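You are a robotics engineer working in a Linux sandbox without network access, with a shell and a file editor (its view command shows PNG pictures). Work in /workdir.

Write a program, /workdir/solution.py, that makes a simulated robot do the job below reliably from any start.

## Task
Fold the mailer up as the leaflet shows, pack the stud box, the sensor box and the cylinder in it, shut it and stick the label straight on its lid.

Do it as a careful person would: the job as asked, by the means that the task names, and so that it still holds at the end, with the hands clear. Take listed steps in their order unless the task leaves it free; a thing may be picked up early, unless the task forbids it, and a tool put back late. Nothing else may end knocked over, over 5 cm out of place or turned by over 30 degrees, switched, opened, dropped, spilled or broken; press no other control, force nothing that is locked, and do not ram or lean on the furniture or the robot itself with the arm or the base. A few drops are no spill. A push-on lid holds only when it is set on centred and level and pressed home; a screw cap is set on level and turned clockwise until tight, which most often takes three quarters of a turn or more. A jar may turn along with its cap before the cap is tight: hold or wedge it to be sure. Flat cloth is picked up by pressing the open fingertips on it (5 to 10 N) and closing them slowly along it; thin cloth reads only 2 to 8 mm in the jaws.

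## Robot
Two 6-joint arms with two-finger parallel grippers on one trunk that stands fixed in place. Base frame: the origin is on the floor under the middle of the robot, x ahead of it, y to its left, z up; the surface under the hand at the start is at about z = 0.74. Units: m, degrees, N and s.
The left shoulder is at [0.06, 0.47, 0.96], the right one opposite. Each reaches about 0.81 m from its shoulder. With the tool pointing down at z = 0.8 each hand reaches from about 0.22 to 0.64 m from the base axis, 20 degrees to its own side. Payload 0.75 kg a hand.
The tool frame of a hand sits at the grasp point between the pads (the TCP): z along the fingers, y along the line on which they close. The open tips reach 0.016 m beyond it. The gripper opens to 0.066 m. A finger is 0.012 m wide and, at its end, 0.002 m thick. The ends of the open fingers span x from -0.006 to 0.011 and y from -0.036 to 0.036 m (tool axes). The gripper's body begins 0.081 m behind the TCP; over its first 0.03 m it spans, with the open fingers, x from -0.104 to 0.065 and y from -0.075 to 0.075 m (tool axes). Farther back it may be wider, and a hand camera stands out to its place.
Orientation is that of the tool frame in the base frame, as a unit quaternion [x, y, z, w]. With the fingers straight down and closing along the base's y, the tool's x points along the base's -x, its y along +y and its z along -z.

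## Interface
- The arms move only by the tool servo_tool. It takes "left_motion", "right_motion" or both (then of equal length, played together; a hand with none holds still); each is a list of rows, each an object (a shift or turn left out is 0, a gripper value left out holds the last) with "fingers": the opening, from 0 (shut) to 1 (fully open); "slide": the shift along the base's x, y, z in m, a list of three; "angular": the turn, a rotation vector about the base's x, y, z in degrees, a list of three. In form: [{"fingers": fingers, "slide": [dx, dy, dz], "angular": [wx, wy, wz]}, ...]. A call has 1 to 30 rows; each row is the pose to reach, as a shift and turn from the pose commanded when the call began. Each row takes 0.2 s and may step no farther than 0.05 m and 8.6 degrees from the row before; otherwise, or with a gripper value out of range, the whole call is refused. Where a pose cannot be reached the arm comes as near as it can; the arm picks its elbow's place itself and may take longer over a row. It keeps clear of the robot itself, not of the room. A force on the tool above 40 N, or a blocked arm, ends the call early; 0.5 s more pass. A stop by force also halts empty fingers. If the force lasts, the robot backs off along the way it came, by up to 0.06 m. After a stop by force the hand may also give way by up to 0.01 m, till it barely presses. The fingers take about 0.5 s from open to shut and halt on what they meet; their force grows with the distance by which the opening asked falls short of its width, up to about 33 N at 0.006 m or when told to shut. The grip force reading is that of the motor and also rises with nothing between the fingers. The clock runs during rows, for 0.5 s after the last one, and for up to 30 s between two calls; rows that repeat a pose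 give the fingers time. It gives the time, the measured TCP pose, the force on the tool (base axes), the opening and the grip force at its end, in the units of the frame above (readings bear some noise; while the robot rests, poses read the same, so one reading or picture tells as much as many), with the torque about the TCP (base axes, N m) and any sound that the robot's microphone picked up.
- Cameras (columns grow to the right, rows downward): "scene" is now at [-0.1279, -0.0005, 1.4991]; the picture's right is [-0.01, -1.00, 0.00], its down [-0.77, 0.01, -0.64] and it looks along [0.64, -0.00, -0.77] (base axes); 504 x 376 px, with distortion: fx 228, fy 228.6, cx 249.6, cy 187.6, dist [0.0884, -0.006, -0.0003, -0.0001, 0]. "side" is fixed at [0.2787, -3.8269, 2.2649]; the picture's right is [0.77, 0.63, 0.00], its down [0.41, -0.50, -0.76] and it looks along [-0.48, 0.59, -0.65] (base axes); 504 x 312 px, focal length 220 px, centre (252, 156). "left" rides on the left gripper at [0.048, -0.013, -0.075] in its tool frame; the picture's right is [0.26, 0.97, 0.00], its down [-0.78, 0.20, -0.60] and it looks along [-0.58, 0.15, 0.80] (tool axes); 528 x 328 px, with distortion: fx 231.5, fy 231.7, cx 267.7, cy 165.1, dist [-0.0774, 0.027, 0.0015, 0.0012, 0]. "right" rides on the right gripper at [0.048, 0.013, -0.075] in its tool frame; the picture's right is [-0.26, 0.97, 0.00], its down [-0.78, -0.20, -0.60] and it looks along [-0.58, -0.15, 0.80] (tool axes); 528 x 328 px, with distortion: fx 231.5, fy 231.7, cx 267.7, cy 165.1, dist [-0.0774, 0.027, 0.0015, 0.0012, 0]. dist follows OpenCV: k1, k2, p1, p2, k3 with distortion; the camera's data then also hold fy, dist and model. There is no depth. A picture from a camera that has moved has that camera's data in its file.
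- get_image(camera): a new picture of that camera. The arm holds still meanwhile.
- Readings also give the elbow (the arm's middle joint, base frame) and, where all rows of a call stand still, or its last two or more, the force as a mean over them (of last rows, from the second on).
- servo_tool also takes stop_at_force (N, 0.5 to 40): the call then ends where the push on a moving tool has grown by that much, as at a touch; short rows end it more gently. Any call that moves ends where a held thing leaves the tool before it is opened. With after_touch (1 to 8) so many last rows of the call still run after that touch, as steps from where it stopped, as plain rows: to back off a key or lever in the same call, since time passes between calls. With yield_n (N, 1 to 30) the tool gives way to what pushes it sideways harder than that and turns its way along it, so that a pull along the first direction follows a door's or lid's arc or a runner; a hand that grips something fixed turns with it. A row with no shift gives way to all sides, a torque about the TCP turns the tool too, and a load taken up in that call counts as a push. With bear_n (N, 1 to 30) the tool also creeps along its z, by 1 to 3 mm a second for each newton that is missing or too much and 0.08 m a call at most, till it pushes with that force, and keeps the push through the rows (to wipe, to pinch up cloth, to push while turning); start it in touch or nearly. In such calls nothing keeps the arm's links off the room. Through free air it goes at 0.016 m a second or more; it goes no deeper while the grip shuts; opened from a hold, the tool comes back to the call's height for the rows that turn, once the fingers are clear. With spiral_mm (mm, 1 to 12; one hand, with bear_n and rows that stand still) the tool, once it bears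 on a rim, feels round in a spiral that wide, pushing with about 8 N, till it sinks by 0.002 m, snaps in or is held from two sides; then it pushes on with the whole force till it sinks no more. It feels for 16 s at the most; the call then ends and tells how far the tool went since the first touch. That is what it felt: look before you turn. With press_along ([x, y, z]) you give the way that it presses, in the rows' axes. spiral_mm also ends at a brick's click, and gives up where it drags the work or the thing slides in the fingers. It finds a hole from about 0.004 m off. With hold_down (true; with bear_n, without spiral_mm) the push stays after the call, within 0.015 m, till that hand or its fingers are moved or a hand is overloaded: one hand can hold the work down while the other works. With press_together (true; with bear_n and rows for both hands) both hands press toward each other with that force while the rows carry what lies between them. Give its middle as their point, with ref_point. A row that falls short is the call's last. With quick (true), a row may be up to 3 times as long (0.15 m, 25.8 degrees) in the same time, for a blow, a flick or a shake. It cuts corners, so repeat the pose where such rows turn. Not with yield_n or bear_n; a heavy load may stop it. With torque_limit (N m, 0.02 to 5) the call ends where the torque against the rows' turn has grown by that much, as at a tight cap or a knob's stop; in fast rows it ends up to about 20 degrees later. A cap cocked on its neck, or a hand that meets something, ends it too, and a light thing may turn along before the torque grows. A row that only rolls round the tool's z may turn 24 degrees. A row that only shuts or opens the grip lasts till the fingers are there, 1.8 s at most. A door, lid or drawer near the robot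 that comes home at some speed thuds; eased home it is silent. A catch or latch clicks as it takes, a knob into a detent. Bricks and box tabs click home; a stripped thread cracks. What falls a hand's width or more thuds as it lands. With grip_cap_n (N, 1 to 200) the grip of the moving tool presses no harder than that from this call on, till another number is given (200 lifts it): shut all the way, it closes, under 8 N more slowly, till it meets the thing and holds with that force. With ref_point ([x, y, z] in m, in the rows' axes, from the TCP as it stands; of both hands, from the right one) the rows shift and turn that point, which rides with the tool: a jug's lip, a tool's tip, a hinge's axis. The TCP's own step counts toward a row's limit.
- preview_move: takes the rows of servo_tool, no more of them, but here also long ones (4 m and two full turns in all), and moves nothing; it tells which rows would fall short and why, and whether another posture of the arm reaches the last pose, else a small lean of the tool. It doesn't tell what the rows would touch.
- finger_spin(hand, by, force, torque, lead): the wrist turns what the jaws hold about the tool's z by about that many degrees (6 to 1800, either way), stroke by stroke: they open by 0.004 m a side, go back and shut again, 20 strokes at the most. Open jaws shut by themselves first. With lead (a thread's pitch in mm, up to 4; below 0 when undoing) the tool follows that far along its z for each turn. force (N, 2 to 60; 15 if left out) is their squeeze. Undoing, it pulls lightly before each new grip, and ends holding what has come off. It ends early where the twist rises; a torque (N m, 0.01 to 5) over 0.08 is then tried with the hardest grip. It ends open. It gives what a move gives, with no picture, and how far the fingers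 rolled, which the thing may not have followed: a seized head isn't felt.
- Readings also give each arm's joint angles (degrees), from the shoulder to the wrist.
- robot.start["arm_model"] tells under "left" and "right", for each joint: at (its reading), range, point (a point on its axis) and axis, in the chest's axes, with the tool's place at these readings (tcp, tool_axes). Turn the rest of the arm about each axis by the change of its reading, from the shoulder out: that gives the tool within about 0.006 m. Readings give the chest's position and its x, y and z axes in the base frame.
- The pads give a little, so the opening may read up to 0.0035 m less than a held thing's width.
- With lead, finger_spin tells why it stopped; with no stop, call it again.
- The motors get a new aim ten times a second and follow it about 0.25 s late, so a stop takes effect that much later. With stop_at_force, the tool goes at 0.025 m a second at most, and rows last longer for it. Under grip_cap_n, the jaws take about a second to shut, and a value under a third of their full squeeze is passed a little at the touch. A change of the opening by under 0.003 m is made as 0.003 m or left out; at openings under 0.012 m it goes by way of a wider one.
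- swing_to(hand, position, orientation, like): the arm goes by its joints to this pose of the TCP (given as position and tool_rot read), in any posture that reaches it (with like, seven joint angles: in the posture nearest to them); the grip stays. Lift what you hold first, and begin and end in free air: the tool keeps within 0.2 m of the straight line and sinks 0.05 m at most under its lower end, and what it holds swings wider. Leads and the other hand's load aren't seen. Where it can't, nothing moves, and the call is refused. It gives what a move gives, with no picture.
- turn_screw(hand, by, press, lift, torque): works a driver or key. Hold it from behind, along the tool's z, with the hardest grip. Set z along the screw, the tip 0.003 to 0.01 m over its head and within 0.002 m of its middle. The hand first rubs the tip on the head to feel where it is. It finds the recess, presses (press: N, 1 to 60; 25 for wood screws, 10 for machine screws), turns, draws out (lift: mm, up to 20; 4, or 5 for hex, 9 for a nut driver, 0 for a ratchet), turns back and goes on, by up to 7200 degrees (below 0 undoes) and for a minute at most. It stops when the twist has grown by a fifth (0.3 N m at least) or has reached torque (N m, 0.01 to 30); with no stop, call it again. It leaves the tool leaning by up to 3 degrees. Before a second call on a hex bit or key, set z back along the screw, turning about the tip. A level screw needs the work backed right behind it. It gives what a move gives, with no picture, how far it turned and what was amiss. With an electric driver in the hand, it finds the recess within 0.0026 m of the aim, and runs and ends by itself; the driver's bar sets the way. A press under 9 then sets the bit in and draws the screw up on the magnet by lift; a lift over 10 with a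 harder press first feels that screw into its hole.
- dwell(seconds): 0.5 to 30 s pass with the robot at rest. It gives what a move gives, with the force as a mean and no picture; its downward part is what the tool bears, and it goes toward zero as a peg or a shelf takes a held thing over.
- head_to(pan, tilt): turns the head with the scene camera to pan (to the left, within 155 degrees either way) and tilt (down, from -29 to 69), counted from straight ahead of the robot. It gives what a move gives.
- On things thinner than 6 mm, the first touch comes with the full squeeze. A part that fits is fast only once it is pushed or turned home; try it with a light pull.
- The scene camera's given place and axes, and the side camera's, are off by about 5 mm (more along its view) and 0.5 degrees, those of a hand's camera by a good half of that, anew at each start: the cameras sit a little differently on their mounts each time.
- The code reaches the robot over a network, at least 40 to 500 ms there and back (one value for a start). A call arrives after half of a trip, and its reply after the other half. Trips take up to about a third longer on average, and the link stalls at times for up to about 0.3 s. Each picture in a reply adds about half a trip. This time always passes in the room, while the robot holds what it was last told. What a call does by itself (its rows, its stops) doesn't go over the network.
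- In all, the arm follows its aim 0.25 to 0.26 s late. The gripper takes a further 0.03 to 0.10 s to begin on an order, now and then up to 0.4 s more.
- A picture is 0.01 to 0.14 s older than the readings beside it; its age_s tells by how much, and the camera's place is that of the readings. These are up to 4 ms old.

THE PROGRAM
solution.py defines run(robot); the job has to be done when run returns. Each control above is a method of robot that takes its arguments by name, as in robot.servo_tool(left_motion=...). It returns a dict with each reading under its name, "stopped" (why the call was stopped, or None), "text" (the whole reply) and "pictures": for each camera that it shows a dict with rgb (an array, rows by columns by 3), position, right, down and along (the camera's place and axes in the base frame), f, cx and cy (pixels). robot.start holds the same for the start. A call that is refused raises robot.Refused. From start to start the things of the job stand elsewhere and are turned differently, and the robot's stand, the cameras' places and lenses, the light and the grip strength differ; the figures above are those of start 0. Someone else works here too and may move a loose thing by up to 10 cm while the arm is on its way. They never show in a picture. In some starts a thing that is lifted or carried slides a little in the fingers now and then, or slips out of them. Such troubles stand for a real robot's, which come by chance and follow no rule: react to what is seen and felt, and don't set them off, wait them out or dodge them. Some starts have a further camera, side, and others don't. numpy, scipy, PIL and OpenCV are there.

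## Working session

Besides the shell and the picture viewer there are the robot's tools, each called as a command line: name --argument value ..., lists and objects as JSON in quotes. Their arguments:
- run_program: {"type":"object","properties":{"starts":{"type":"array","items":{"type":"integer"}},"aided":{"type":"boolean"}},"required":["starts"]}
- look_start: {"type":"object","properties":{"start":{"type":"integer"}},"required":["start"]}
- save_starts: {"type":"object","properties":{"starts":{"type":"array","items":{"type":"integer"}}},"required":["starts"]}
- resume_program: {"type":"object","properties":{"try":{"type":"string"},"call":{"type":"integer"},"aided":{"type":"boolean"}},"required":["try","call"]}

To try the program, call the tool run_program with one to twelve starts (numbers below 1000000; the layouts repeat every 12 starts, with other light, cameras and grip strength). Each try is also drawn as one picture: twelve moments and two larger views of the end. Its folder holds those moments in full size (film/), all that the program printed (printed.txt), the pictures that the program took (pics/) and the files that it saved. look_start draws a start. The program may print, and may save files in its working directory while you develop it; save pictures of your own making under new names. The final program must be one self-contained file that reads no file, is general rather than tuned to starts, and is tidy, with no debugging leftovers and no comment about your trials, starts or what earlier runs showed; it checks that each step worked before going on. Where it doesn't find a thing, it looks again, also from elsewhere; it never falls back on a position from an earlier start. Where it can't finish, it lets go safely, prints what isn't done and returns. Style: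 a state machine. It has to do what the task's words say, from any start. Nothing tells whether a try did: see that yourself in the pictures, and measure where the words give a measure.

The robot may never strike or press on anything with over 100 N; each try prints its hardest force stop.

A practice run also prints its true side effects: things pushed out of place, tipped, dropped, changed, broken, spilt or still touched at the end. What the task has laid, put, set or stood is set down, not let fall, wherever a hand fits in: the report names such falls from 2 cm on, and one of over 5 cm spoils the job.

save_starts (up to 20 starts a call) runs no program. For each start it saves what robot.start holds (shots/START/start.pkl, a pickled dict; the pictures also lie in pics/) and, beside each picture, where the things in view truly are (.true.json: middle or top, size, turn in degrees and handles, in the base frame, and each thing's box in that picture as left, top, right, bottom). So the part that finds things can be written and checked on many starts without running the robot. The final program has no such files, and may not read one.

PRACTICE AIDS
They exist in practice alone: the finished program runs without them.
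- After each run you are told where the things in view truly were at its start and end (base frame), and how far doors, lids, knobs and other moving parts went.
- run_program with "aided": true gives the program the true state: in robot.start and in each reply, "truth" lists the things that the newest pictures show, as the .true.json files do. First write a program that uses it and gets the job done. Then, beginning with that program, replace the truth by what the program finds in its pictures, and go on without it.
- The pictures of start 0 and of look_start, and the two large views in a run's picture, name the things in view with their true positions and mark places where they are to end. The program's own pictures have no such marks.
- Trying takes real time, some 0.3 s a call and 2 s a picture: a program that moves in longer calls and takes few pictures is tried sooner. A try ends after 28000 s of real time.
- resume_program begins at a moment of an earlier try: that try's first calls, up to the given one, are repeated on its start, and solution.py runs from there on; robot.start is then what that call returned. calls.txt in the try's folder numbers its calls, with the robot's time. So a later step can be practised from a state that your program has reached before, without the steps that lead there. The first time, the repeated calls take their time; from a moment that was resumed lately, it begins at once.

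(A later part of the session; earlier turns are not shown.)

```bash
cd /workdir && cat src/10_base.py src/20_arm.py src/25_box.py src/27_bench.py
```

```text
import collections
import contextlib
import copy
import functools
import itertools
import re

import numpy as np
import cv2
from scipy.spatial.transform import Rotation

SIDES = ('left', 'right')
SIGN = {'left': 1, 'right': -1}
MM = 0.001
TABLE = 0.74                                  # height of the bench top
DOWN = np.diag([-1.0, 1.0, -1.0])             # tool axes with the fingers straight down
TIP = np.array([3.3, 0.0, 16.0]) * MM         # middle of the fingertips in the tool frame
FULL_OPENING = 0.066


class Trouble(Exception):
    """A step that cannot be finished."""


def rot(axis, degrees):
    return spin(np.radians(degrees) * np.eye(3)['xyz'.index(axis)])


def spin(vector):
    return cv2.Rodrigues(np.asarray(vector, float))[0]


def unspin(matrix):
    return Rotation.from_matrix(matrix).as_rotvec()


def unit(v):
    v = np.asarray(v, float)
    return v / (np.linalg.norm(v, axis=-1, keepdims=True) + 1e-12)


def wrap(degrees, period=360):
    return (degrees + period / 2) % period - period / 2


def attitude(yaw, lean_x=0.0, lean_y=0.0):
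    """Tool axes: fingers down, turned by yaw, the wrist leaning toward +x and +y (degrees)."""
    return spin(np.radians([-lean_y, lean_x, 0.0])) @ rot('z', yaw) @ DOWN


def pointing(along, camera_side):
    """Tool axes with the fingers along one direction and the hand camera toward another."""
    z = unit(along)
    y = unit(np.cross(z, camera_side))
    return np.array([np.cross(y, z), y, z]).T


def polar(centre, outward, radius, degrees):
    """A point on an upright circle; the angle counts upward from the level direction outward."""
    a = np.radians(degrees)
    return np.asarray(centre, float) + radius * (np.cos(a) * np.r_[outward, 0] + [0, 0, np.sin(a)])


class Place:
    """A frame on the bench top. Its own coordinates are in mm."""

    def __init__(self, x, y, angle, rise=0.0):
        self.x, self.y, self.angle, self.rise = x, y, angle, rise
        self.origin, self.R = np.array([x, y, TABLE + rise]), rot('z', angle)

    def world(self, local):
        return np.asarray(local, float) * MM @ self.R.T + self.origin

    def local(self, world):
        return (np.asarray(world) - self.origin) @ self.R / MM

    def pose(self, point, axes, at=TIP):
        """The TCP pose that puts the tool's point `at` on a local point, with local tool axes."""
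        R = self.R @ axes
        return self.world(point) - R @ at, R

    def shifted(self, dx, dy, turn, dz=0.0):
        return Place(self.x + dx, self.y + dy, self.angle + turn, self.rise + dz)

    def near(self, other, distance, turn):
        return np.hypot(self.x - other.x, self.y - other.y) < distance * MM and abs(self.angle - other.angle) < turn

    def __repr__(self):
        return '(%.4f, %.4f, %.1f)' % (self.x, self.y, self.angle)


# ---------------------------------------------------------------- arms

CAMERA_AT = {'left': np.array([48.0, -13.0, -75.0]) * MM, 'right': np.array([48.0, 13.0, -75.0]) * MM}
CAMERA_AXES = {'left': Rotation.from_matrix([[0.2555, -0.7753, -0.5776], [0.9668, 0.2052, 0.1521],
                                             [0.0, -0.5973, 0.802]]).as_matrix()}
CAMERA_AXES['right'] = np.diag([1, -1, 1]) @ CAMERA_AXES['left'] @ np.diag([-1, 1, 1])
JOINTS = [0, 1, 3, 4, 5, 6]
# Joint behaviour in radians; the terms "per lever" scale with the hand's lever arm about the joint.
STICTION = np.radians([0.18, 0.40, 0.42, 0.17, 0.25, 0.20])
STICTION_PER_LEVER = np.radians([0, 1.4, 0, 0, 0, 0])
SAG_PER_LEVER = np.radians([0, 2.9, 1.1, 1.0, 1.0, 0])
FLEX_PER_LEVER = np.radians([0, 0.2, 1.7, 1.0, 0, 0])
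STIFFNESS = np.array([134.0, 300.0, 400.0, 53.0, 110.0, 15.0])     # N m per radian
REVERSAL = np.radians([0.06, 0.08, 0.10, 0.15, 0.15, 0.2])
NO_CARGO = np.zeros((0, 4))


def hand_spheres(side, opening):
    """Spheres (x, y, z, radius in the tool frame) that cover a hand."""
    fingers = [(x, s * (opening / MM / 2 + y), z, r) for s in (1, -1) for x, y, z, r in
               ((3, 1, 11, 5), (2, 4, 0, 9), (0, 8, -20, 15), (-1, 13, -45, 24), (-4, 13, -66, 24))]
    rail = [(x, y, -90, 20) for x in (-17, 7) for y in (-62, -31, 0, 31, 62)]
    rest = [(44, -13 * SIGN[side], -86, 24), (-52, 0, -118, 32), (-88, 0, -118, 32),
            (0, 0, -125, 42), (0, 0, -165, 42), (0, 0, -205, 45)]
    return np.array(fingers + rail + rest) * MM


class Arm:
    """One arm: its kinematics, its calibration and what it was last told."""

    def __init__(self, start, side):
        model = start['arm_model'][side]
        chest = np.array(start['chest position'])
        self.side = side
        self.zero = np.radians(np.array(model['at'])[JOINTS])
        self.limits = np.radians(np.array(model['range'])[JOINTS])
        self.points = np.array(model['point'])[JOINTS] + chest
        self.axes = unit(np.array(model['axis'])[JOINTS])
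        self.tcp = np.array(model['tcp']) + chest
        self.tool = Rotation.from_matrix(np.array(model['tool_axes']).T).as_matrix()
        self.cal = np.zeros(15)               # joint offsets, camera shift, camera turn, base shift
        self.read(start)
        self.goal = self.q.copy()             # motor angles that are wanted
        self.slack = np.zeros(6)              # -1..1: the side on which each joint's friction is taken up
        self.load = np.zeros(3)               # the force that the fingertips are to bear on the work
        self.cargo = NO_CARGO                 # spheres that cover what the hand holds
        self.sent = self.aim(self.goal)

    def read(self, reply):
        side = self.side
        q = np.radians(np.array(reply[side + '_joint angles'])[JOINTS])
        self.q = self.solve(np.array(reply[side + '_position']),
                            Rotation.from_quat(reply[side + '_tool_rot']).as_matrix(), q, true=False)[0]
        self.width = reply[side + '_grip_width']
        self.force = np.array(reply[side + '_contact_force'])

    def chain(self, q):
        """TCP position, tool axes and Jacobian of the ideal arm."""
        R, t, axes, points = np.eye(3), np.zeros(3), [], []
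        for axis, point, turn in zip(self.axes, self.points, q - self.zero):
            axes.append(R @ axis)
            points.append(R @ point + t)
            step = spin(axis * turn)
            t = t + R @ (point - step @ point)
            R = R @ step
        p, axes = R @ self.tcp + t, np.array(axes)
        return p, R @ self.tool, np.vstack([np.cross(axes, p - np.array(points)).T, axes.T])

    def levers(self, q):
        _, R, J = self.chain(q)
        return -(J[:3] + np.cross(J[3:].T, -0.12 * R[:, 2]).T)[2]

    def pose(self, q=None, cal=None):
        """The true TCP pose at given motor angles (by default, where the arm is)."""
        q = self.q if q is None else q
        cal = self.cal if cal is None else cal
        p, R, _ = self.chain(q + cal[:6] - FLEX_PER_LEVER * self.levers(q))
        return p + cal[12:15], R

    def camera(self, q=None, cal=None):
        cal = self.cal if cal is None else cal
        p, R = self.pose(q, cal)
        return p + R @ (CAMERA_AT[self.side] + cal[6:9]), R @ CAMERA_AXES[self.side] @ spin(cal[9:12])

    def tip(self, at=TIP):
        p, R = self.pose()
        return p + R @ at

    def solve(self, p, R, q, true=True):
        """Motor angles for a pose, and whether the arm can take them."""
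        if true:
            p, q = p - self.cal[12:15], q + self.cal[:6]
        for _ in range(40):
            p0, R0, J = self.chain(q)
            error = np.r_[p - p0, unspin(R @ R0.T)]
            if np.abs(error).max() < 1e-5:
                break
            step = np.linalg.solve(J.T @ J + 1e-6 * np.eye(6), J.T @ error)
            q = q + step * min(1.0, 0.3 / np.abs(step).max())
        if true:
            q = q - self.cal[:6] + FLEX_PER_LEVER * self.levers(q - self.cal[:6])
        inside = np.all(q > self.limits[:, 0] + 0.05) and np.all(q < self.limits[:, 1] - 0.05)
        return q, bool(np.abs(error).max() < 1e-3 and inside and q[2] > np.radians(22))

    def natural(self, p, R):
        """A first guess of the motor angles for a pose: elbow up, forearm rolled as little as it can be."""
        wrist = p - 0.2 * R[:, 2] - self.points[1]
        heading = np.arctan2(wrist[1], wrist[0])
        q = np.array([heading * np.sign(self.axes[0][2]), 0.3, 1.7, 0.0, 0.0, 0.0])
        for _ in range(8):
            at, axes, J = self.chain(q)
            J = J[:3, :3] + np.cross(J[3:, :3].T, -0.2 * axes[:, 2]).T
            q[:3] += np.clip(np.linalg.lstsq(J, wrist + self.points[1] - at + 0.2 * axes[:, 2], rcond=1e-3)[0], -0.4, 0.4)
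        _, axes, J = self.chain(q)
        along, across = J[3:, 3], J[3:, 4]
        forward = along * np.sign(along @ axes[:, 2])
        bend = np.cross(forward, R[:, 2])
        q[3] = np.arctan2(np.cross(across, bend) @ along, across @ bend)
        q[4] = np.arctan2(np.linalg.norm(bend), forward @ R[:, 2])
        _, axes, J = self.chain(q)
        q[5] = np.arctan2(np.cross(axes[:, 0], R[:, 0]) @ J[3:, 5], axes[:, 0] @ R[:, 0])
        return q

    def reach(self, p, R):
        """Motor angles for a pose, in the natural posture; None if it is out of reach."""
        q, fine = self.solve(p, R, self.natural(p, R))
        return q if fine else None

    def spheres(self, postures, opening):
        """For each posture the middles of the spheres that cover hand and forearm; and their radii."""
        R, t, joints = np.eye(3)[None], np.zeros((1, 3)), []
        for axis, point, turn in zip(self.axes, self.points, (np.atleast_2d(postures) + self.cal[:6] - self.zero).T):
            joints.append(R @ point + t)
            step = Rotation.from_rotvec(np.outer(turn, axis)).as_matrix()
            t, R = t + np.einsum('nij,nj->ni', R * np.ones_like(step), point - step @ point), R @ step
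        hand = np.vstack([hand_spheres(self.side, opening), self.cargo])
        forearm = joints[4][:, None] + np.linspace(0.2, 1, 5)[:, None] * (joints[2] - joints[4])[:, None]
        middles = (R @ self.tcp + t)[:, None] + hand[:, :3] @ (R @ self.tool).transpose(0, 2, 1)
        return np.concatenate([middles, forearm], 1), np.r_[hand[:, 3], [0.04] * 5]

    def aim(self, q):
        """The pose to command so that the joints come to q against sag, friction and the load."""
        levers = self.levers(q)
        _, R, J = self.chain(q)
        bend = (J[:3] + np.cross(J[3:].T, R @ TIP).T).T @ self.load / STIFFNESS
        friction = self.slack * (STICTION + STICTION_PER_LEVER * np.abs(levers))
        return self.chain(q - SAG_PER_LEVER * levers + friction + bend)[:2]

    def advance(self, q, load):
        """Takes q as the next goal and gives the pose to command for it."""
        self.slack = np.clip(self.slack + (q - self.goal) / REVERSAL, -1, 1)
        self.goal, self.load = q, load
        return self.aim(q)

    def rebase(self):
        """In free air: takes the measured angles as the ones that the present command leads to."""
        self.goal, self.load = self.q.copy(), np.zeros(3)
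        self.sent = self.aim(self.q)

    def miss(self):
        """How far the fingertips are from their goal, as a vector."""
        p, R = self.pose(self.goal)
        return self.tip() - p - R @ TIP


class Hands:
    """Moves both arms along paths of true TCP poses."""

    def __init__(self, robot):
        self.robot = robot
        self.arms = {side: Arm(robot.start, side) for side in SIDES}
        self.reply = robot.start
        self.clicks = self.stops = 0

    def __getitem__(self, side):
        return self.arms[side]

    def take(self, reply):
        self.reply = reply
        self.clicks += sum(line.count('click') for line in reply['text'].split('\n') if line.startswith('heard'))
        for arm in self.arms.values():
            arm.read(reply)

    def trace(self, paths, speed):
        """Motor angles, one set a row, along straight lines through each hand's poses; and the rows of each leg."""
        plans, counts = {side: [self.arms[side].goal] for side in paths}, []
        last = {side: self.arms[side].pose(self.arms[side].goal) for side in paths}
        for poses in zip(*paths.values()):
            legs = {side: (last[side][0] + last[side][1] @ TIP, p + R @ TIP, unspin(R @ last[side][1].T))
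                    for side, (p, R) in zip(paths, poses)}
            counts.append(1 + int(max(max(np.linalg.norm(b - a) / (0.2 * speed), np.degrees(np.linalg.norm(turn)) / 5.5)
                                      for a, b, turn in legs.values())))
            for side, (a, b, turn) in legs.items():
                for f in np.arange(1, counts[-1] + 1) / counts[-1]:
                    R = spin(turn * f) @ last[side][1]
                    q, fine = self.arms[side].solve(a + (b - a) * f - R @ TIP, R, plans[side][-1])
                    if not fine:
                        raise Trouble('the %s hand cannot reach %s' % (side, np.round(b, 3)))
                    plans[side].append(q)
            last = dict(zip(paths, poses))
        return {side: plan[1:] for side, plan in plans.items()}, counts

    def play(self, plans, fingers=None, loads=None, **options):
        """Moves through motor angles. For each hand, fingers and loads give a value, or values in turn."""
        fingers, loads = fingers or {}, loads or {}
        count = max(map(len, plans.values()))
        aims = [{} for _ in range(count)]
        for side, plan in plans.items():
            arm = self.arms[side]
            marks = np.vstack([arm.load, loads.get(side, arm.load)])
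            widths = np.atleast_1d(fingers.get(side, np.nan))
            for i, aim in enumerate(aims):
                force = np.array([np.interp((i + 1) / count, np.linspace(0, 1, len(marks)), m) for m in marks.T])
                aim[side] = (*arm.advance(plan[-(-(i + 1) * len(plan) // count) - 1], force), widths[min(i, len(widths) - 1)])
        aims.append(aims[-1])
        self.stops = 0
        while aims:
            aims = aims[self.send(aims, **options):]

    def send(self, aims, carrying=False, stride=0.045, **options):
        """Sends as many aims (pose and opening, by hand) as fit into one call. Gives the number that are done."""
        first = last = {side: self.arms[side].sent for side in aims[0]}
        call, source = {side + '_motion': [] for side in first}, []
        for i, aim in enumerate(aims):
            ways = {s: (aim[s][0] - last[s][0], unspin(aim[s][1] @ last[s][1].T)) for s in aim}
            parts = 1 + min(29, int(max(max(np.linalg.norm(shift) / stride, np.linalg.norm(turn) / 0.14)
                                        for shift, turn in ways.values())))
            if len(source) + parts > 30:
                break
            for side, (shift, turn) in ways.items():
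                for f in np.arange(1, parts + 1) / parts:
                    row = {'slide': (last[side][0] + f * shift - first[side][0]).tolist(),
                           'angular': np.degrees(unspin(spin(f * turn) @ last[side][1] @ first[side][1].T)).tolist()}
                    if np.isfinite(aim[side][2]):
                        row['fingers'] = float(np.clip(aim[side][2] / FULL_OPENING, 0, 1))
                    call[side + '_motion'].append(row)
                self.arms[side].sent = aim[side][:2]
            source, last = source + [i] * parts, aim
        self.take(self.robot.servo_tool(**call, **options))
        stopped = self.reply['stopped'] or 'out of reach' * ('approached as far' in self.reply['text'])
        if not stopped:
            return source[-1] + 1
        goals = {side: self.arms[side].goal for side in first}
        for side in first:
            self.arms[side].slack[:] = 0
            self.arms[side].rebase()
        row = re.search(r'row (\d+)', stopped)
        jolted = any(side + ' hand' in stopped for side in SIDES if side not in first)
        self.stops += 1
        if row and self.stops < 5 and (jolted or 'left the tool' in stopped and not carrying):
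            for side in first:
                self.arms[side].goal = goals[side]
            return min(source[min(int(row[1]), len(source)) - 1], len(aims) - 1)
        raise Trouble('a move was cut short (%s)' % stopped)

    def settle(self, sides, within=1.2 * MM, tries=3):
        """In free air: corrects the arms till their fingertips are on their goals."""
        goals = {side: self.arms[side].goal for side in sides}
        for attempt in range(tries + 1):
            off = {side: [goals[side]] for side in sides if np.linalg.norm(self.arms[side].miss()) > within}
            for side in sides:
                self.arms[side].rebase()
            if not off or attempt == tries:
                break
            self.play(off)

    def allows(self, side, postures):
        """Whether the robot would let an arm go through these postures."""
        arm = self.arms[side]
        aims = [arm.aim(q) for q in [*np.linspace(arm.goal, postures[0], 7)[1:-1], *postures]]
        rows = [{'slide': (p - arm.sent[0]).tolist(), 'angular': np.degrees(unspin(R @ arm.sent[1].T)).tolist()} for p, R in aims]
        return 'fall short' not in self.robot.preview_move(**{side + '_motion': rows})['text']

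    def dwell(self, seconds):
        self.take(self.robot.dwell(seconds=seconds))


# ---------------------------------------------------------------- the mailer

def mirrored(half):
    return list(half) + [(x, -y) for x, y in half[::-1]]


def panel_table():
    """For each panel: its parent, a point on its crease, the crease's axis, and its outline on the flat blank."""
    panels = {'floor': (None, (0, 0), (0, 0), mirrored([(-56.5, 98.2), (56.5, 98.2)])),
              'front': ('floor', (-56.5, 0), (0, 1), mirrored([(-56.5, 95), (-119.5, 95)])),
              'back': ('floor', (56.5, 0), (0, -1), mirrored([(56.5, 95), (119.5, 95)])),
              'lid': ('back', (119.5, 0), (0, -1), mirrored([(119.5, 87), (229.5, 87)])),
              'flap': ('lid', (229.5, 0), (0, -1), mirrored([(229.5, 83), (270, 83), (283, 77), (288.7, 64)]))}
    ear = [(60, 95), (60, 147.5), (103, 147.5), (117, 122), (117, 95)]
    for side, s in SIGN.items():
        for name, parent, outline in (
                ('outer', 'floor', [(-58, 98.2), (-58, 161.3), (58, 161.3), (58, 98.2)]),
                ('top', side + ' outer', [(-55, 161.3), (-55, 168.1), (55, 168.1), (55, 161.3)]),
                ('inner', side + ' top', [(-54.5, 168.1), (-52.5, 230), (52.5, 230), (54.5, 168.1)]),
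                ('front ear', 'front', [(-x, y) for x, y in ear]),
                ('back ear', 'back', ear),
                ('wing', 'lid', [(121, 87), (127, 103.5), (136.5, 117.5), (150, 130.5), (169, 141), (204.5, 141),
                                 (223.5, 87)])):
            panels[side + ' ' + name] = (parent, (0, s * outline[0][1]), (s, 0), [(x, s * y) for x, y in outline])
    return panels


PANELS = panel_table()
CARD = 3.0                                    # thickness of the card in mm; the creases lie in its middle


def panel_frames(folds):
    """For each panel the turn and shift that take its points on the flat blank to where they are folded to."""
    frames = {'floor': (np.eye(3), np.zeros(3))}
    for name, (parent, point, axis, _) in PANELS.items():
        if parent:
            R, t = frames[parent]
            turn, point = spin(np.radians(folds.get(name, 0.0)) * np.r_[axis, 0]), np.r_[point, CARD / 2]
            frames[name] = (R @ turn, R @ (point - turn @ point) + t)
    return frames


def on_panel(name, folds, x, y, lift=0.0):
    """Where a point of the flat blank is once folded; lift counts from the middle of the card to its upper face."""
    R, t = panel_frames(folds)[name]
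    return R @ [x, y, CARD / 2 + lift] + t


# ---------------------------------------------------------------- what stands on the bench, and ways round it

ITEMS = {'stud box': (85, 50, 18), 'sensor box': (95, 40, 16), 'cylinder': (80, 32, 16)}     # sizes in mm
LABEL = (76, 100)                             # along and across the feeder
FEEDER_HEIGHT = 75
FEEDER = ((-14.3, 103.7), (-60, 60), (-FEEDER_HEIGHT, 0))     # its extent from the middle of the label that it offers
SURROUNDINGS = {'deck': ((-300, 160), (-900, 900), (0, 185)), 'bench': ((-300, 1200), (-900, 900), (-300, 0)),
                'left base': ((0, 180), (380, 560), (0, 170)), 'right base': ((0, 180), (-560, -380), (0, 170)),
                'wall': ((0, 1200), (635, 900), (0, 900)), 'leaflet': ((675, 1200), (-500, 150), (0, 280)),
                'leaflet foot': ((620, 1200), (-500, 150), (0, 12)), 'clutter': ((370, 1200), (-900, -505), (0, 60))}


class Thing:
    def __init__(self, place=None):
        self.place = place


def block(place, extent, R=np.eye(3), t=np.zeros(3)):
    """The middle, axes and half sizes of a block, from its extent in a frame on a thing."""
    low, high = np.array(extent, float).T
    return place.world(R @ (low + high) / 2 + t), place.R @ R, (high - low) / 2 * MM


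class Bench:
    """Where the things are believed to be."""

    def __init__(self):
        self.mailer, self.label = Thing(), Thing()
        self.items = {name: Thing() for name in ITEMS}
        self.feeder = None
        self.folds = {name: 0.0 for name in PANELS}
        self.locked = set()                   # folds that cannot change any more

    def blocks(self, without=()):
        blocks = {name: block(Place(0, 0, 0), extent) for name, extent in SURROUNDINGS.items()}
        if self.feeder:
            blocks['feeder'] = block(self.feeder, FEEDER)
        if self.label.place:
            blocks['label'] = block(self.label.place, ((-38, 38), (-50, 50), (-1, 1)))
        for name, (length, width, height) in ITEMS.items():
            if self.items[name].place:
                blocks[name] = block(self.items[name].place, ((-length / 2, length / 2), (-width / 2, width / 2), (0, height)))
        if self.mailer.place:
            for name, frame in panel_frames(self.folds).items():
                outline = np.array(PANELS[name][3])
                blocks[name] = block(self.mailer.place, [*zip(outline.min(0), outline.max(0)), (0, CARD)], *frame)
        return {name: b for name, b in blocks.items() if name not in without}


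def gaps(middles, radii, blocks):
    """The gaps between spheres and blocks, with the blocks along the last axis."""
    centres, axes, halves = map(np.array, zip(*blocks.values()))
    beyond = np.abs(np.einsum('...bi,bij->...bj', middles[..., None, :] - centres, axes)) - halves
    return np.linalg.norm(np.maximum(beyond, 0), axis=-1) + np.minimum(beyond.max(-1), 0) - radii[:, None]


class Router:
    """Finds ways for one arm through free air."""

    def __init__(self, hands, side, blocks, opening):
        self.arm, self.blocks, self.opening = hands[side], blocks, opening
        other = hands['left' if side == 'right' else 'right']
        self.other = other.spheres(other.q, other.width)

    def room(self, postures):
        """For each posture the least gap to each block, and last to the other arm."""
        middles, radii = self.arm.spheres(postures, self.opening)
        apart = np.linalg.norm(middles[:, :, None] - self.other[0][0], axis=-1) - radii[:, None] - self.other[1]
        return np.c_[gaps(middles, radii, self.blocks).min(1), apart.min((1, 2)) - 5 * MM]

    @staticmethod
    def leg(a, b):
        n = int(max(np.abs(b - a) / np.radians([3.5, 3.5, 5, 7, 7, 8]))) + 1
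        return a + (b - a) * (np.arange(1, n + 1) / n)[:, None]

    def detours(self, q):
        """Postures near q with the hand drawn back, raised or moved to its own side."""
        p, R = self.arm.pose(q)
        found = [q]
        for back, up, out in itertools.product((0, 0.06), (0, 0.06, 0.14), (0, 0.07, 0.15)):
            if back or up or out:
                via, fine = self.arm.solve(p - back * R[:, 2] + [0, out * SIGN[self.arm.side], up], R, q)
                found += [via] * fine
        return found

    def route(self, start, goal, margin=20 * MM):
        """Rows of motor angles from one posture to another; near the ends, what room they have will do."""
        ends = self.room([start, goal])
        anchors = self.arm.spheres([start, goal], self.opening)[0]

        def free(a, b):
            rows = np.vstack([self.leg(a, (a + b) / 2), self.leg((a + b) / 2, b)])
            away = np.linalg.norm(self.arm.spheres(rows, self.opening)[0][:, None] - anchors, axis=-1).max(-1)
            need = np.minimum((ends + 0.12 * away[..., None]).min(1) - 3 * MM, margin)
            return bool(np.all(self.room(rows) >= need))

        if free(start, goal):
            return list(self.leg(start, goal))
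        firsts = [q for q in self.detours(start) if free(start, q)]
        lasts = [q for q in self.detours(goal) if free(q, goal)]
        rest = self.arm.reach(*rest_pose(self.arm.side))
        ways = [(start, a, b, goal) for a in firsts for b in lasts] + [(start, a, rest, b, goal) for a in firsts for b in lasts]
        for way in sorted(ways, key=lambda w: np.abs(np.diff(w, axis=0) * [2, 2, 2, 1, 1, 0.5]).max(1).sum()):
            if all(free(a, b) for a, b in zip(way[1:-2], way[2:-1])):
                return [q for a, b in zip(way, way[1:]) if a is not b for q in self.leg(a, b)]
        raise Trouble('the %s hand finds no free way' % self.arm.side)


def rest_pose(side):
    R = attitude(-20 * SIGN[side])
    return np.array([0.27, 0.43 * SIGN[side], 0.98]) - R @ TIP, R
```

```bash
cd /workdir && cat src/30_view.py src/33_shape.py src/45_eyes.py
```

```text
# ---------------------------------------------------------------- pictures

BENCH_COLOUR = np.array([0.92, 1.0, 1.12])    # red, green and blue of the bench top in a balanced picture
DECK_EDGE = (0.140, 0.90)                     # x and z of the edge that hides the near bench from the scene camera
FINGER_HULL = np.array([(-2, 0, 16), (8.5, 0, 16), (-17, 1, -40), (-20, 5, -62), (10, 0, -62), (10, 32, -62), (12, 33, -42),
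                        (26, 3, -44), (26, 25, -44), (26, 27, -56)])
TINTS = {'card': (0.14, 0.40), 'plain': (0.015, 0.13), 'orange': (0.1, 1.0)}


class View:
    """A picture, and where the arms were when it was taken."""

    def __init__(self, picture, arms, name, balance=1.0):
        self.name, self.arm = name, arms.get(name)
        self.lens = (picture['f'], picture.get('fy', picture['f']), picture['cx'], picture['cy'])
        self.dist = np.array(picture.get('dist', np.zeros(5)), float)
        if self.arm:
            self.q, self.camera = self.arm.q.copy(), self.arm.camera()
        else:
            axes = np.array([picture['right'], picture['down'], picture['along']]).T
            self.given = self.camera = np.array(picture['position']), Rotation.from_matrix(axes).as_matrix()
        self.rgb = cv2.GaussianBlur(np.asarray(picture['rgb'], np.float32), (0, 0), 0.6) * np.float32(balance)
        self.gray = self.rgb.mean(2)
        self.tint = (self.rgb[..., 0] - self.rgb[..., 2]) / (3 * self.gray + 12)
        self.clear = self.unhidden(arms)

    def unhidden(self, arms):
        """Marks the pixels whose rays pass clear of both arms and of the robot's deck."""
        (c, R), (fx, fy, cx, cy), size = self.camera, self.lens, self.gray.shape[::-1]
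        uv = np.stack(np.meshgrid(np.arange(1.5, size[0], 4), np.arange(1.5, size[1], 4)), -1)
        flat = cv2.undistortPoints(uv.reshape(-1, 1, 2), np.array([[fx, 0, cx], [0, fy, cy], [0, 0, 1]]), self.dist)[:, 0]
        rays = unit(np.c_[flat, np.ones(len(flat))]) @ R.T
        clear = (c[0] + rays[:, 0] * (DECK_EDGE[1] - c[2]) / rays[:, 2] > DECK_EDGE[0]) | bool(self.arm)
        for arm in arms.values():
            if arm is not self.arm:
                (middles,), radii = arm.spheres(arm.q, arm.width)
                along = rays @ (middles - c).T
                clear &= ((along < 0) | (((middles - c) ** 2).sum(1) - along ** 2 > (radii + 4 * MM) ** 2)).all(1)
        mask = cv2.resize(clear.reshape(uv.shape[:2]).astype(np.uint8), size, interpolation=cv2.INTER_NEAREST)
        if self.arm:
            p, axes = self.arm.pose(self.q)
            for sign in (1, -1):
                finger = p + (FINGER_HULL * MM + [0, self.arm.width / 2, 0]) * [1, sign, 1] @ axes.T
                cv2.fillConvexPoly(mask, cv2.convexHull(np.round(self.project(finger)).astype(np.int32)), 0)
        return cv2.erode(mask, np.ones((5, 5))).astype(np.float32)

    def bench_balance(self):
        """The colour gains that give the bench top its known colour."""
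        x, y = np.meshgrid(np.arange(0.2, 0.62, 0.01), np.arange(-0.45, 0.6, 0.01))
        uv = self.project(np.stack([x, y, np.full_like(x, TABLE)], -1))
        rgb = self.sample(self.rgb, uv)[self.sample(self.clear, uv) > 0.9] + 1
        warmth = rgb[:, 0] / rgb[:, 2]
        bench = np.median(rgb[warmth < np.percentile(warmth, 10) * 1.25], axis=0)
        return BENCH_COLOUR * bench[1] / bench

    def without(self, blocks):
        """The same view, with whatever these blocks cover counted as hidden."""
        view = copy.copy(self)
        view.clear = self.clear.copy()
        for middle, axes, half in blocks:
            corners = middle + (np.array(list(itertools.product((-1, 1), repeat=3))) * (half + 3 * MM)) @ axes.T
            if np.all(unit(corners - self.camera[0]) @ self.camera[1][:, 2] > 0.3):
                cv2.fillConvexPoly(view.clear, cv2.convexHull(np.round(self.project(corners)).astype(np.int32)), 0)
        return view

    def colour(self, name):
        """From +1 where a pixel has a kind of colour to -1 where it has another; 0 where it is hidden or too dark."""
        if name == 'white':
            shade = np.log(self.gray + 8)
            return np.clip((shade - cv2.blur(shade, (25, 25)) - 0.1) / 0.15, -1, 1) * self.clear
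        low, high = TINTS[name]
        redness = self.rgb @ np.float32([1, -2, 1]) / (3 * self.gray + 12) - 0.06 if name == 'orange' else 1
        inside = np.clip(np.minimum(np.minimum(self.tint - low, high - self.tint), redness) / 0.03, -1, 1)
        if name == 'plain':
            inside = cv2.morphologyEx(inside, cv2.MORPH_OPEN, np.ones((3, 3)))
        return inside * np.clip((self.gray - (30 if name == 'plain' else 16) * (self.tint > -0.02)) / 12, 0, 1) * self.clear

    def project(self, points, camera=None):
        c, R = camera or self.camera
        X = (np.asarray(points) - c) @ R
        z = np.maximum(X[..., 2], 1e-3)
        x, y = X[..., 0] / z, X[..., 1] / z
        k1, k2, p1, p2, _ = self.dist
        r2 = np.minimum(x * x + y * y, 4.0)
        g = 1 + k1 * r2 + k2 * r2 * r2
        fx, fy, cx, cy = self.lens
        return np.stack([fx * (x * g + 2 * p1 * x * y + p2 * (r2 + 2 * x * x)) + cx,
                         fy * (y * g + p1 * (r2 + 2 * y * y) + 2 * p2 * x * y) + cy], -1)

    def sample(self, image, uv):
        """The values of an image at rows of pixels; 0 outside it."""
        uv = np.clip(uv, -9, 9999).astype(np.float32).reshape(-1, uv.shape[-2], 2)
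        return cv2.remap(image, uv, None, cv2.INTER_LINEAR)

    def normals(self, points, tangents, outward, camera=None):
        """Pixels of edge points and the edge's normals there, pointing outward."""
        uv = self.project(points, camera)
        t = unit(self.project(points + tangents * MM, camera) - uv)
        n = np.stack([t[:, 1], -t[:, 0]], -1)
        return uv, n * np.sign(((self.project(points + outward * MM, camera) - uv) * n).sum(1))[:, None]


def nudged(camera, change):
    """A camera's pose after a shift and a turn."""
    return camera[0] + change[:3], spin(change[3:]) @ camera[1]


def robust_step(J, r, scale, prior):
    """The step x that best makes J x = r, with outliers beyond scale, and its information matrix."""
    x = np.zeros(J.shape[1])
    for _ in range(6):
        w = 1 / (1 + ((r - J @ x) / scale) ** 2)
        A = J.T @ (J * w[:, None])
        x = np.linalg.solve(A + prior, J.T @ (w * r))
    return x, A


# ---------------------------------------------------------------- shapes in pictures

class Shape:
    """Flat convex plates of one colour. They are posed by frames: a turn and a shift for each plate."""

    def __init__(self, colour, outlines, thickness, step, keep=lambda x, y: True):
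        self.colour, self.half = colour, thickness / 2 * MM
        self.bounds = np.zeros((len(outlines), max(map(len, outlines)), 3))
        rows = []
        for plate, outline in enumerate(outlines):
            corners = np.array(outline, float)
            for k, (a, b) in enumerate(zip(corners, np.roll(corners, -1, 0))):
                along = unit(b - a)
                out = np.array([along[1], -along[0]])
                out *= np.sign(out @ (a - corners.mean(0)))
                self.bounds[plate, k] = (*out, -out @ a * MM)
                n = round(np.linalg.norm(b - a) / step)
                rows += [(plate, *p * MM, 0, *along, 0, *out, 0) for p in np.linspace(a, b, 2 * n + 1)[1::2] if keep(*p)]
        rows = np.array(rows)
        self.plates, self.points, self.tangents, self.outward = rows[:, 0].astype(int), rows[:, 1:4], rows[:, 4:7], rows[:, 7:]

    def rim(self, frames, view, camera):
        """The edges that a view shows: their plates, points on those, ways along and across, and which lie on the outline."""
        (R, t), c = frames, camera[0]
        turns = R[self.plates]
        points, along, outward = (np.einsum('nij,nj->ni', turns, v) for v in (self.points, self.tangents, self.outward))
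        rays = points + t[self.plates] - c
        across = unit(np.cross(along, rays))
        across *= np.where((across * outward).sum(1) < 0, -1, 1)[:, None]
        face = self.half * np.sign((across * turns[:, :, 2]).sum(1))[:, None]
        reach = np.linalg.norm(rays, axis=1)
        probes = (rays + face * turns[:, :, 2] + across * (2 * reach / view.lens[0])[:, None]) @ R
        eyes = np.einsum('pij,pi->pj', R, c - t)[:, None]
        s = -eyes[..., 2] / (probes[..., 2] + 1e-12)
        hits = (eyes + s[..., None] * probes)[..., :2] @ self.bounds[:, :, :2].transpose(0, 2, 1) + self.bounds[:, None, :, 2]
        behind = np.where((hits <= 0).all(2) & (s > 0), (s - 1) * reach, np.inf)
        gap, backing = behind.min(0), behind.argmin(0)
        height, slant = (np.abs((R[backing, :, 2] * v).sum(1)) for v in (rays + c - t[backing], turns[:, :, 2]))
        seen = np.isinf(gap) | (gap > -5 * MM - 4 * reach / view.lens[0]) & ((slant < 0.9) | (height > 8 * MM))
        seen &= (rays @ camera[1][:, 2] > 0.03) & (np.abs((along * rays).sum(1)) < 0.95 * reach)
        return self.plates[seen], (self.points + face * [0, 0, 1])[seen], along[seen], across[seen], np.isinf(gap[seen])

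    @staticmethod
    def placed(frames, plates, points):
        return np.einsum('nij,nj->ni', frames[0][plates], points) + frames[1][plates]

    def match(self, frames, view, colour, camera=None):
        """How well a view bears out the edges: the colour has to end at the outline, and the shade to change at the rest."""
        camera = camera or view.camera
        plates, points, along, across, outline = self.rim(frames, view, camera)
        if not len(plates):
            return 0.0
        points = self.placed(frames, plates, points)
        uv, n = view.normals(points, along, across, camera)
        pixel = np.linalg.norm(points - camera[0], axis=1) / view.lens[0]
        line = uv[:, None] + (np.maximum(3 * MM / pixel, 1.2)[:, None] * [-2.5, -1, 1, 2.5])[..., None] * n[:, None]
        kind, shade = view.sample(colour, line), np.log(view.sample(view.gray, line) + 8)
        known = view.sample(view.clear, line).min(1)
        edge = np.where(outline, kind @ [0.25, 0.25, -0.25, -0.25] - 0.25,
                        np.minimum(np.abs(shade[:, 1] - shade[:, 2]) / 0.2, 1) * 0.5 * (kind.min(1) > 0) - 0.2)
        return float(known @ (edge + 0.5 * np.minimum(kind[:, 0], 0)))

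    def edges(self, frames, view, camera, colour, radius):
        """Seeks the edges within a radius (m). Gives plates, points, pixels, normals, offsets and weights of those found."""
        plates, points, along, across, outline = self.rim(frames, view, camera)
        if not len(plates):
            return plates, points, np.zeros((0, 2)), np.zeros((0, 2)), np.zeros(0), np.zeros(0)
        world = self.placed(frames, plates, points)
        uv, n = view.normals(world, along, across, camera)
        pixel = np.linalg.norm(world - camera[0], axis=1) / view.lens[0]
        limit = np.clip(radius / pixel, 1.5, 20)
        s = np.arange(-np.ceil(limit.max()) - 2, np.ceil(limit.max()) + 2.1, 0.5)
        line = uv[:, None] + s[None, :, None] * n[:, None]
        kind, clear, rgb = (view.sample(image, line) for image in (colour, view.clear, view.rgb))
        slope = np.linalg.norm(rgb[:, 5:-3] - rgb[:, 3:-5], axis=2)
        fits = np.where(outline[:, None], kind[:, 8:] < 0.1, (kind[:, 8:] > 0) & (slope > 0.08 * rgb[:, 4:-4].mean(2)))
        fits &= (kind[:, :-8] > 0.1) & (clear[:, 8:] > 0.9) & (np.abs(s[4:-4]) <= limit[:, None])
        score = slope * fits * np.exp(-0.5 * (s[4:-4] / limit[:, None]) ** 2)
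        peak = np.clip(score.argmax(1), 1, score.shape[1] - 2)
        a, b, c = (slope[np.arange(len(peak)), peak + k] for k in (-1, 0, 1))
        offset = s[4:-4][peak] + 0.25 * np.clip((c - a) / np.maximum(2 * b - a - c, 1e-3), -2, 2)
        weight = np.where(outline, 1, 0.5) / np.hypot(0.4, 1.0 * MM / pixel)
        found = score.max(1) > 1.5
        return [v[found] for v in (plates, points, uv, n, offset, weight)]

    def fit(self, pose, mean, spread, views, radii, start=None, play=None):
        """The values, near mean, for which the frames pose(values) best fit the edges in the views.

        Each camera may shift and turn by its play. Also gives the cameras' changes and the information matrix."""
        count, colours = len(mean), [view.colour(self.colour) for view in views]
        spread = np.r_[spread, np.ravel([play or CAMERA_PLAY[view.name] for view in views])]
        mean = np.r_[mean, np.zeros(6 * len(views))]
        x = mean.copy()
        x[:count] = x[:count] if start is None else start
        for radius in radii:
            frames, J, r = pose(x[:count]), [], []
            others = [pose(x[:count] + 1e-3 * step) for step in np.diag(spread[:count])]
            for k, (view, colour) in enumerate(zip(views, colours)):
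                own = slice(count + 6 * k, count + 6 * k + 6)
                camera = nudged(view.camera, x[own])
                plates, points, uv, n, offset, weight = self.edges(frames, view, camera, colour, radius * MM)
                moves = [view.project(self.placed(f, plates, points), camera) for f in others]
                moves += [view.project(self.placed(frames, plates, points), nudged(view.camera, x[own] + 1e-3 * step))
                          for step in np.diag(spread[own])]
                rows = np.zeros((len(uv), len(x)))
                rows[:, np.r_[:count, own]] = (((np.array(moves) - uv) * n).sum(2) * weight * 1e3).T
                J.append(rows / SAMPLE_NOISE)
                r.append(offset * weight / SAMPLE_NOISE)
            J, r, z = np.vstack(J), np.concatenate(r), (x - mean) / spread
            z, information = robust_step(J, r + J @ z, max(1.0, radius / 4) / SAMPLE_NOISE, np.eye(len(x)))
            x = mean + z * spread
        return x[:count], x[count:].reshape(-1, 6), information / np.outer(spread, spread)

    def seek(self, pose, place, views, reach, step, turns):
        """Tries the frames pose(place) at all shifts within reach (mm along x and y) and at several turns.

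        Gives the share of the outline that fits at the best place, and that place."""
        xs, ys = (np.arange(-(r // step), r // step + 1) * step * MM for r in reach)
        shifts = np.stack(np.meshgrid(xs, ys, [0.0]), -1).reshape(-1, 1, 3)
        scores, shown = np.zeros((2, len(turns), len(shifts)))
        for view in views:
            size = 2 * int(4 * MM * view.lens[0] / np.linalg.norm(place.origin - view.camera[0])) + 1
            colour = cv2.morphologyEx(view.colour(self.colour), cv2.MORPH_CLOSE, np.ones((size, size)))
            for i, turn in enumerate(turns):
                frames = pose(place.shifted(0, 0, turn))
                plates, points, _, across, outline = self.rim(frames, view, view.camera)
                pick = np.flatnonzero(outline)[::1 + outline.sum() // 60]
                points, across = self.placed(frames, plates[pick], points[pick]), across[pick] * 1.3 * step * MM
                if len(pick):
                    inner, outer = (view.project(shifts + points + d * across) for d in (-1, 1))
                    clear, inner, outer = view.sample(view.clear, outer), view.sample(colour, inner), view.sample(colour, outer)
                    scores[i] += (np.minimum(inner, -outer) * clear).mean(1)
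                    shown[i] += clear.mean(1)
        scores /= shown + 0.2
        i, k = np.unravel_index(scores.argmax(), scores.shape)
        return scores[i, k], place.shifted(*shifts[k, 0, :2], turns[i])

    def refine(self, pose, place, views, radii, rise=0.0):
        """The place, near a given one, at which the frames pose(place) fit the views best."""
        change = self.fit(lambda x: pose(place.shifted(*x)), np.zeros(4), [0.01, 0.01, 5, rise + 1e-5], views, radii)[0]
        return place.shifted(*change)


def rectangle(length, width):
    return mirrored([(-length / 2, width / 2), (length / 2, width / 2)])


class Cuboid(Shape):
    """A block that stands on the bench; with no height, a sheet."""

    def __init__(self, colour, length, width, height):
        faces = [(np.eye(3), [0, 0, height], length, width)]
        for s in (1, -1) if height else ():
            faces += [(rot('y', 90), [s * length / 2, 0, height / 2], height, width),
                      (rot('x', 90), [0, s * width / 2, height / 2], length, height)]
        super().__init__(colour, [rectangle(*face[2:]) for face in faces], 0, 6)
        self.turns, self.middles = (np.array([face[k] for face in faces]) for k in (0, 1))

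    def at(self, place):
        return place.R @ self.turns, place.world(self.middles)


def mailer_frames(place, folds):
    R, t = map(np.array, zip(*panel_frames(folds).values()))
    return place.R @ R, place.world(t + R[:, :, 2] * CARD / 2)


SAMPLE_NOISE = 2.5                            # edge points err together, so each counts for less
CAMERA_PLAY = {name: [shift * MM] * 3 + [np.radians(turn)] * 3
               for name, shift, turn in (('scene', 1.5, 0.1), ('left', 1.5, 0.4), ('right', 1.5, 0.4))}
MAILER = Shape('card', [panel[3] for panel in PANELS.values()], CARD, 8,
               lambda x, y: not (abs(y) > 229 and 15 < abs(x) < 45 or x < -119 and abs(y) < 13))
ITEM_SHAPES = {name: Cuboid('orange' if name == 'sensor box' else 'plain', *size) for name, size in ITEMS.items()}
LABEL_SHAPE = Cuboid('white', *LABEL, 0)


# ---------------------------------------------------------------- keeping track of the things

class Eyes:
    """Takes pictures and brings the bench's beliefs up to date."""

    def __init__(self, hands, bench):
        self.hands, self.bench = hands, bench
        self.balances, self.scene_error = {}, np.zeros(6)

    def shoot(self, name):
        picture = self.hands.robot.get_image(camera=name)['pictures'][name]
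        if name not in self.balances:
            self.balances[name] = View(picture, self.hands.arms, name).bench_balance()
        view = View(picture, self.hands.arms, name, self.balances[name])
        if name == 'scene':
            view.camera = nudged(view.given, self.scene_error)
        return view

    def posed(self, place):
        return mailer_frames(place, self.bench.folds)

    def find_blank(self, views):
        """Seeks the mailer all over the bench. Gives its place, or None."""
        share, place = MAILER.seek(self.posed, Place(0.36, 0.08, 0), views, (180, 240), 8, np.arange(-72, 73, 4))
        return MAILER.refine(self.posed, place, views, (10, 6, 4, 3)) if share > 0.35 else None

    def calibrate(self, views):
        """Finds the errors of the arms and cameras from many views of the mailer at rest."""
        arms, place = self.hands.arms, self.bench.mailer.place
        mounts = {side: fit_mount([view for view in views if view.name == side]) for side in SIDES}
        for rough in (True, False):
            sightings = []
            for view in views:
                (c, R), weights, match = fit_camera(view, self.posed(place), rough)
                sightings += [(view, (place.local(c), place.R.T @ R), weights)] * (match > 25)
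            if min(sum(view.name == side for view, _, _ in sightings) for side in SIDES) < 3:
                raise Trouble('the hand cameras do not see the mailer')
            cals, self.scene_error, place = fit_errors(arms, self.scene_error, sightings, place, mounts)
            for side in SIDES:
                arms[side].cal = cals[side].copy()
            for view in views:
                view.camera = view.arm.camera(view.q) if view.arm else nudged(view.given, self.scene_error)
        self.bench.mailer.place = place

    def see_mailer(self, changed):
        """Finds the mailer's place and folds; `changed` gives the former angles of folds that should just have changed."""
        bench, views = self.bench, [self.shoot(name) for name in ('scene', *SIDES)]
        colours = [view.colour('card') for view in views]

        def match(place, folds):
            frames = mailer_frames(place, folds)
            return sum(MAILER.match(frames, view, colour) for view, colour in zip(views, colours))

        guesses, before, hoped = [], {**bench.folds, **changed}, dict(bench.folds)
        for folds in (hoped, before) if hoped != before else (hoped,):
            pose = functools.partial(mailer_frames, folds=folds)
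            found = MAILER.seek(pose, bench.mailer.place, views[:1], (120, 120), 6, np.arange(-40, 41, 4))[1]
            for place, trust in ((bench.mailer.place, 12), (found, 0)):
                place = MAILER.refine(pose, place, views, (8, 5, 3))
                guesses.append((match(place, folds) + trust, place, folds))
        _, place, folds = max(guesses, key=lambda guess: guess[0])

        def doubt(name, angle):
            return min(abs(angle - hoped[name]), abs(angle - before[name]) + 8) / 12

        for steps in (np.arange(-45, 46, 5), np.arange(-18, 19, 3)):
            for name in [name for name in PANELS if name in changed and 'top' not in name]:
                tried = [{**folds, name: folds[name] + step} for step in steps]
                if name == 'back':
                    tried += [{**option, 'lid': folds['lid'] - step} for option, step in zip(tried, steps)]
                folds = max(tried, key=lambda option: match(place, option) - doubt(name, option[name]))
        loose = [name for name in PANELS if name in changed or abs(folds[name]) > 4 and name not in bench.locked]

        def unpack(x):
            return place.shifted(*x[:3]), {**folds, **dict(zip(loose, x[3:]))}

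        x = MAILER.fit(lambda x: mailer_frames(*unpack(x)), [0, 0, 0] + [folds[name] for name in loose],
                       [0.005, 0.005, 3] + [8 if name in changed else 3 for name in loose], views, (7, 4, 3, 2))[0]
        place, folds = unpack(x)
        if match(place, folds) < 25:
            raise Trouble('the mailer is not to be seen')
        bench.mailer.place = place
        bench.folds.update(folds)

    def find_item(self, name, views, around=None):
        """Seeks an item near a place, or all over the bench. Gives its place, or None."""
        shape, others = ITEM_SHAPES[name], self.bench.blocks(without=[name, 'bench', 'deck', *PANELS])
        views = [view.without(others.values()) for view in views]
        if not around:
            around = shape.seek(shape.at, Place(0.42, 0.26, 0), views, (216, 344), 8, np.arange(-90, 90, 15))[1]
        share, place, view = max(((*shape.seek(shape.at, around, [view], (24, 24), 4, np.arange(-24, 25, 6)), view)
                                  for view in views), key=lambda found: found[0])
        return shape.refine(shape.at, place, [view], (6, 4, 2, 2)) if share > 0.3 else None

    def find_held(self, name, side, grip):
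        """How far (mm) an item has slid along itself and upward in a hand; `grip` is its own pose in the tool frame."""
        shape, view = ITEM_SHAPES[name], self.shoot(side)
        p, R = view.arm.pose()

        def frames(x):
            axes = R @ grip[1] @ rot('y', x[2])
            return axes @ shape.turns, p + R @ (grip[0] + grip[1] @ [x[0], x[3], x[1]] * MM) + shape.middles * MM @ axes.T

        colour = cv2.morphologyEx(view.colour(shape.colour), cv2.MORPH_CLOSE, np.ones((31, 31)))
        rough = max(itertools.product(range(-16, 17, 4), (-8, -4, 0), [0], [0]),
                    key=lambda x: shape.match(frames(x), view, colour) - 0.2 * np.hypot(*x[:2]))
        return shape.fit(frames, np.array(rough, float), [5, 3, 3, 1], [view], (5, 3, 2), play=[1e-4] * 6)[0][:2]

    def find_label(self, views, around=Place(0.42, -0.30, 0, FEEDER_HEIGHT * MM), reach=200, rise=0.0):
        """Seeks the label at the height of a place and within reach of it. Gives its place, or None."""
        views = [view.without([self.bench.blocks()['leaflet']]) for view in views] if reach > 30 else views
        share, place = LABEL_SHAPE.seek(LABEL_SHAPE.at, around, views, (reach, reach), 4, np.linspace(-1, 1, 25) * min(reach, 60))
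        return LABEL_SHAPE.refine(LABEL_SHAPE.at, place, views, (6, 4, 2, 2), rise) if share > 0.3 else None
```

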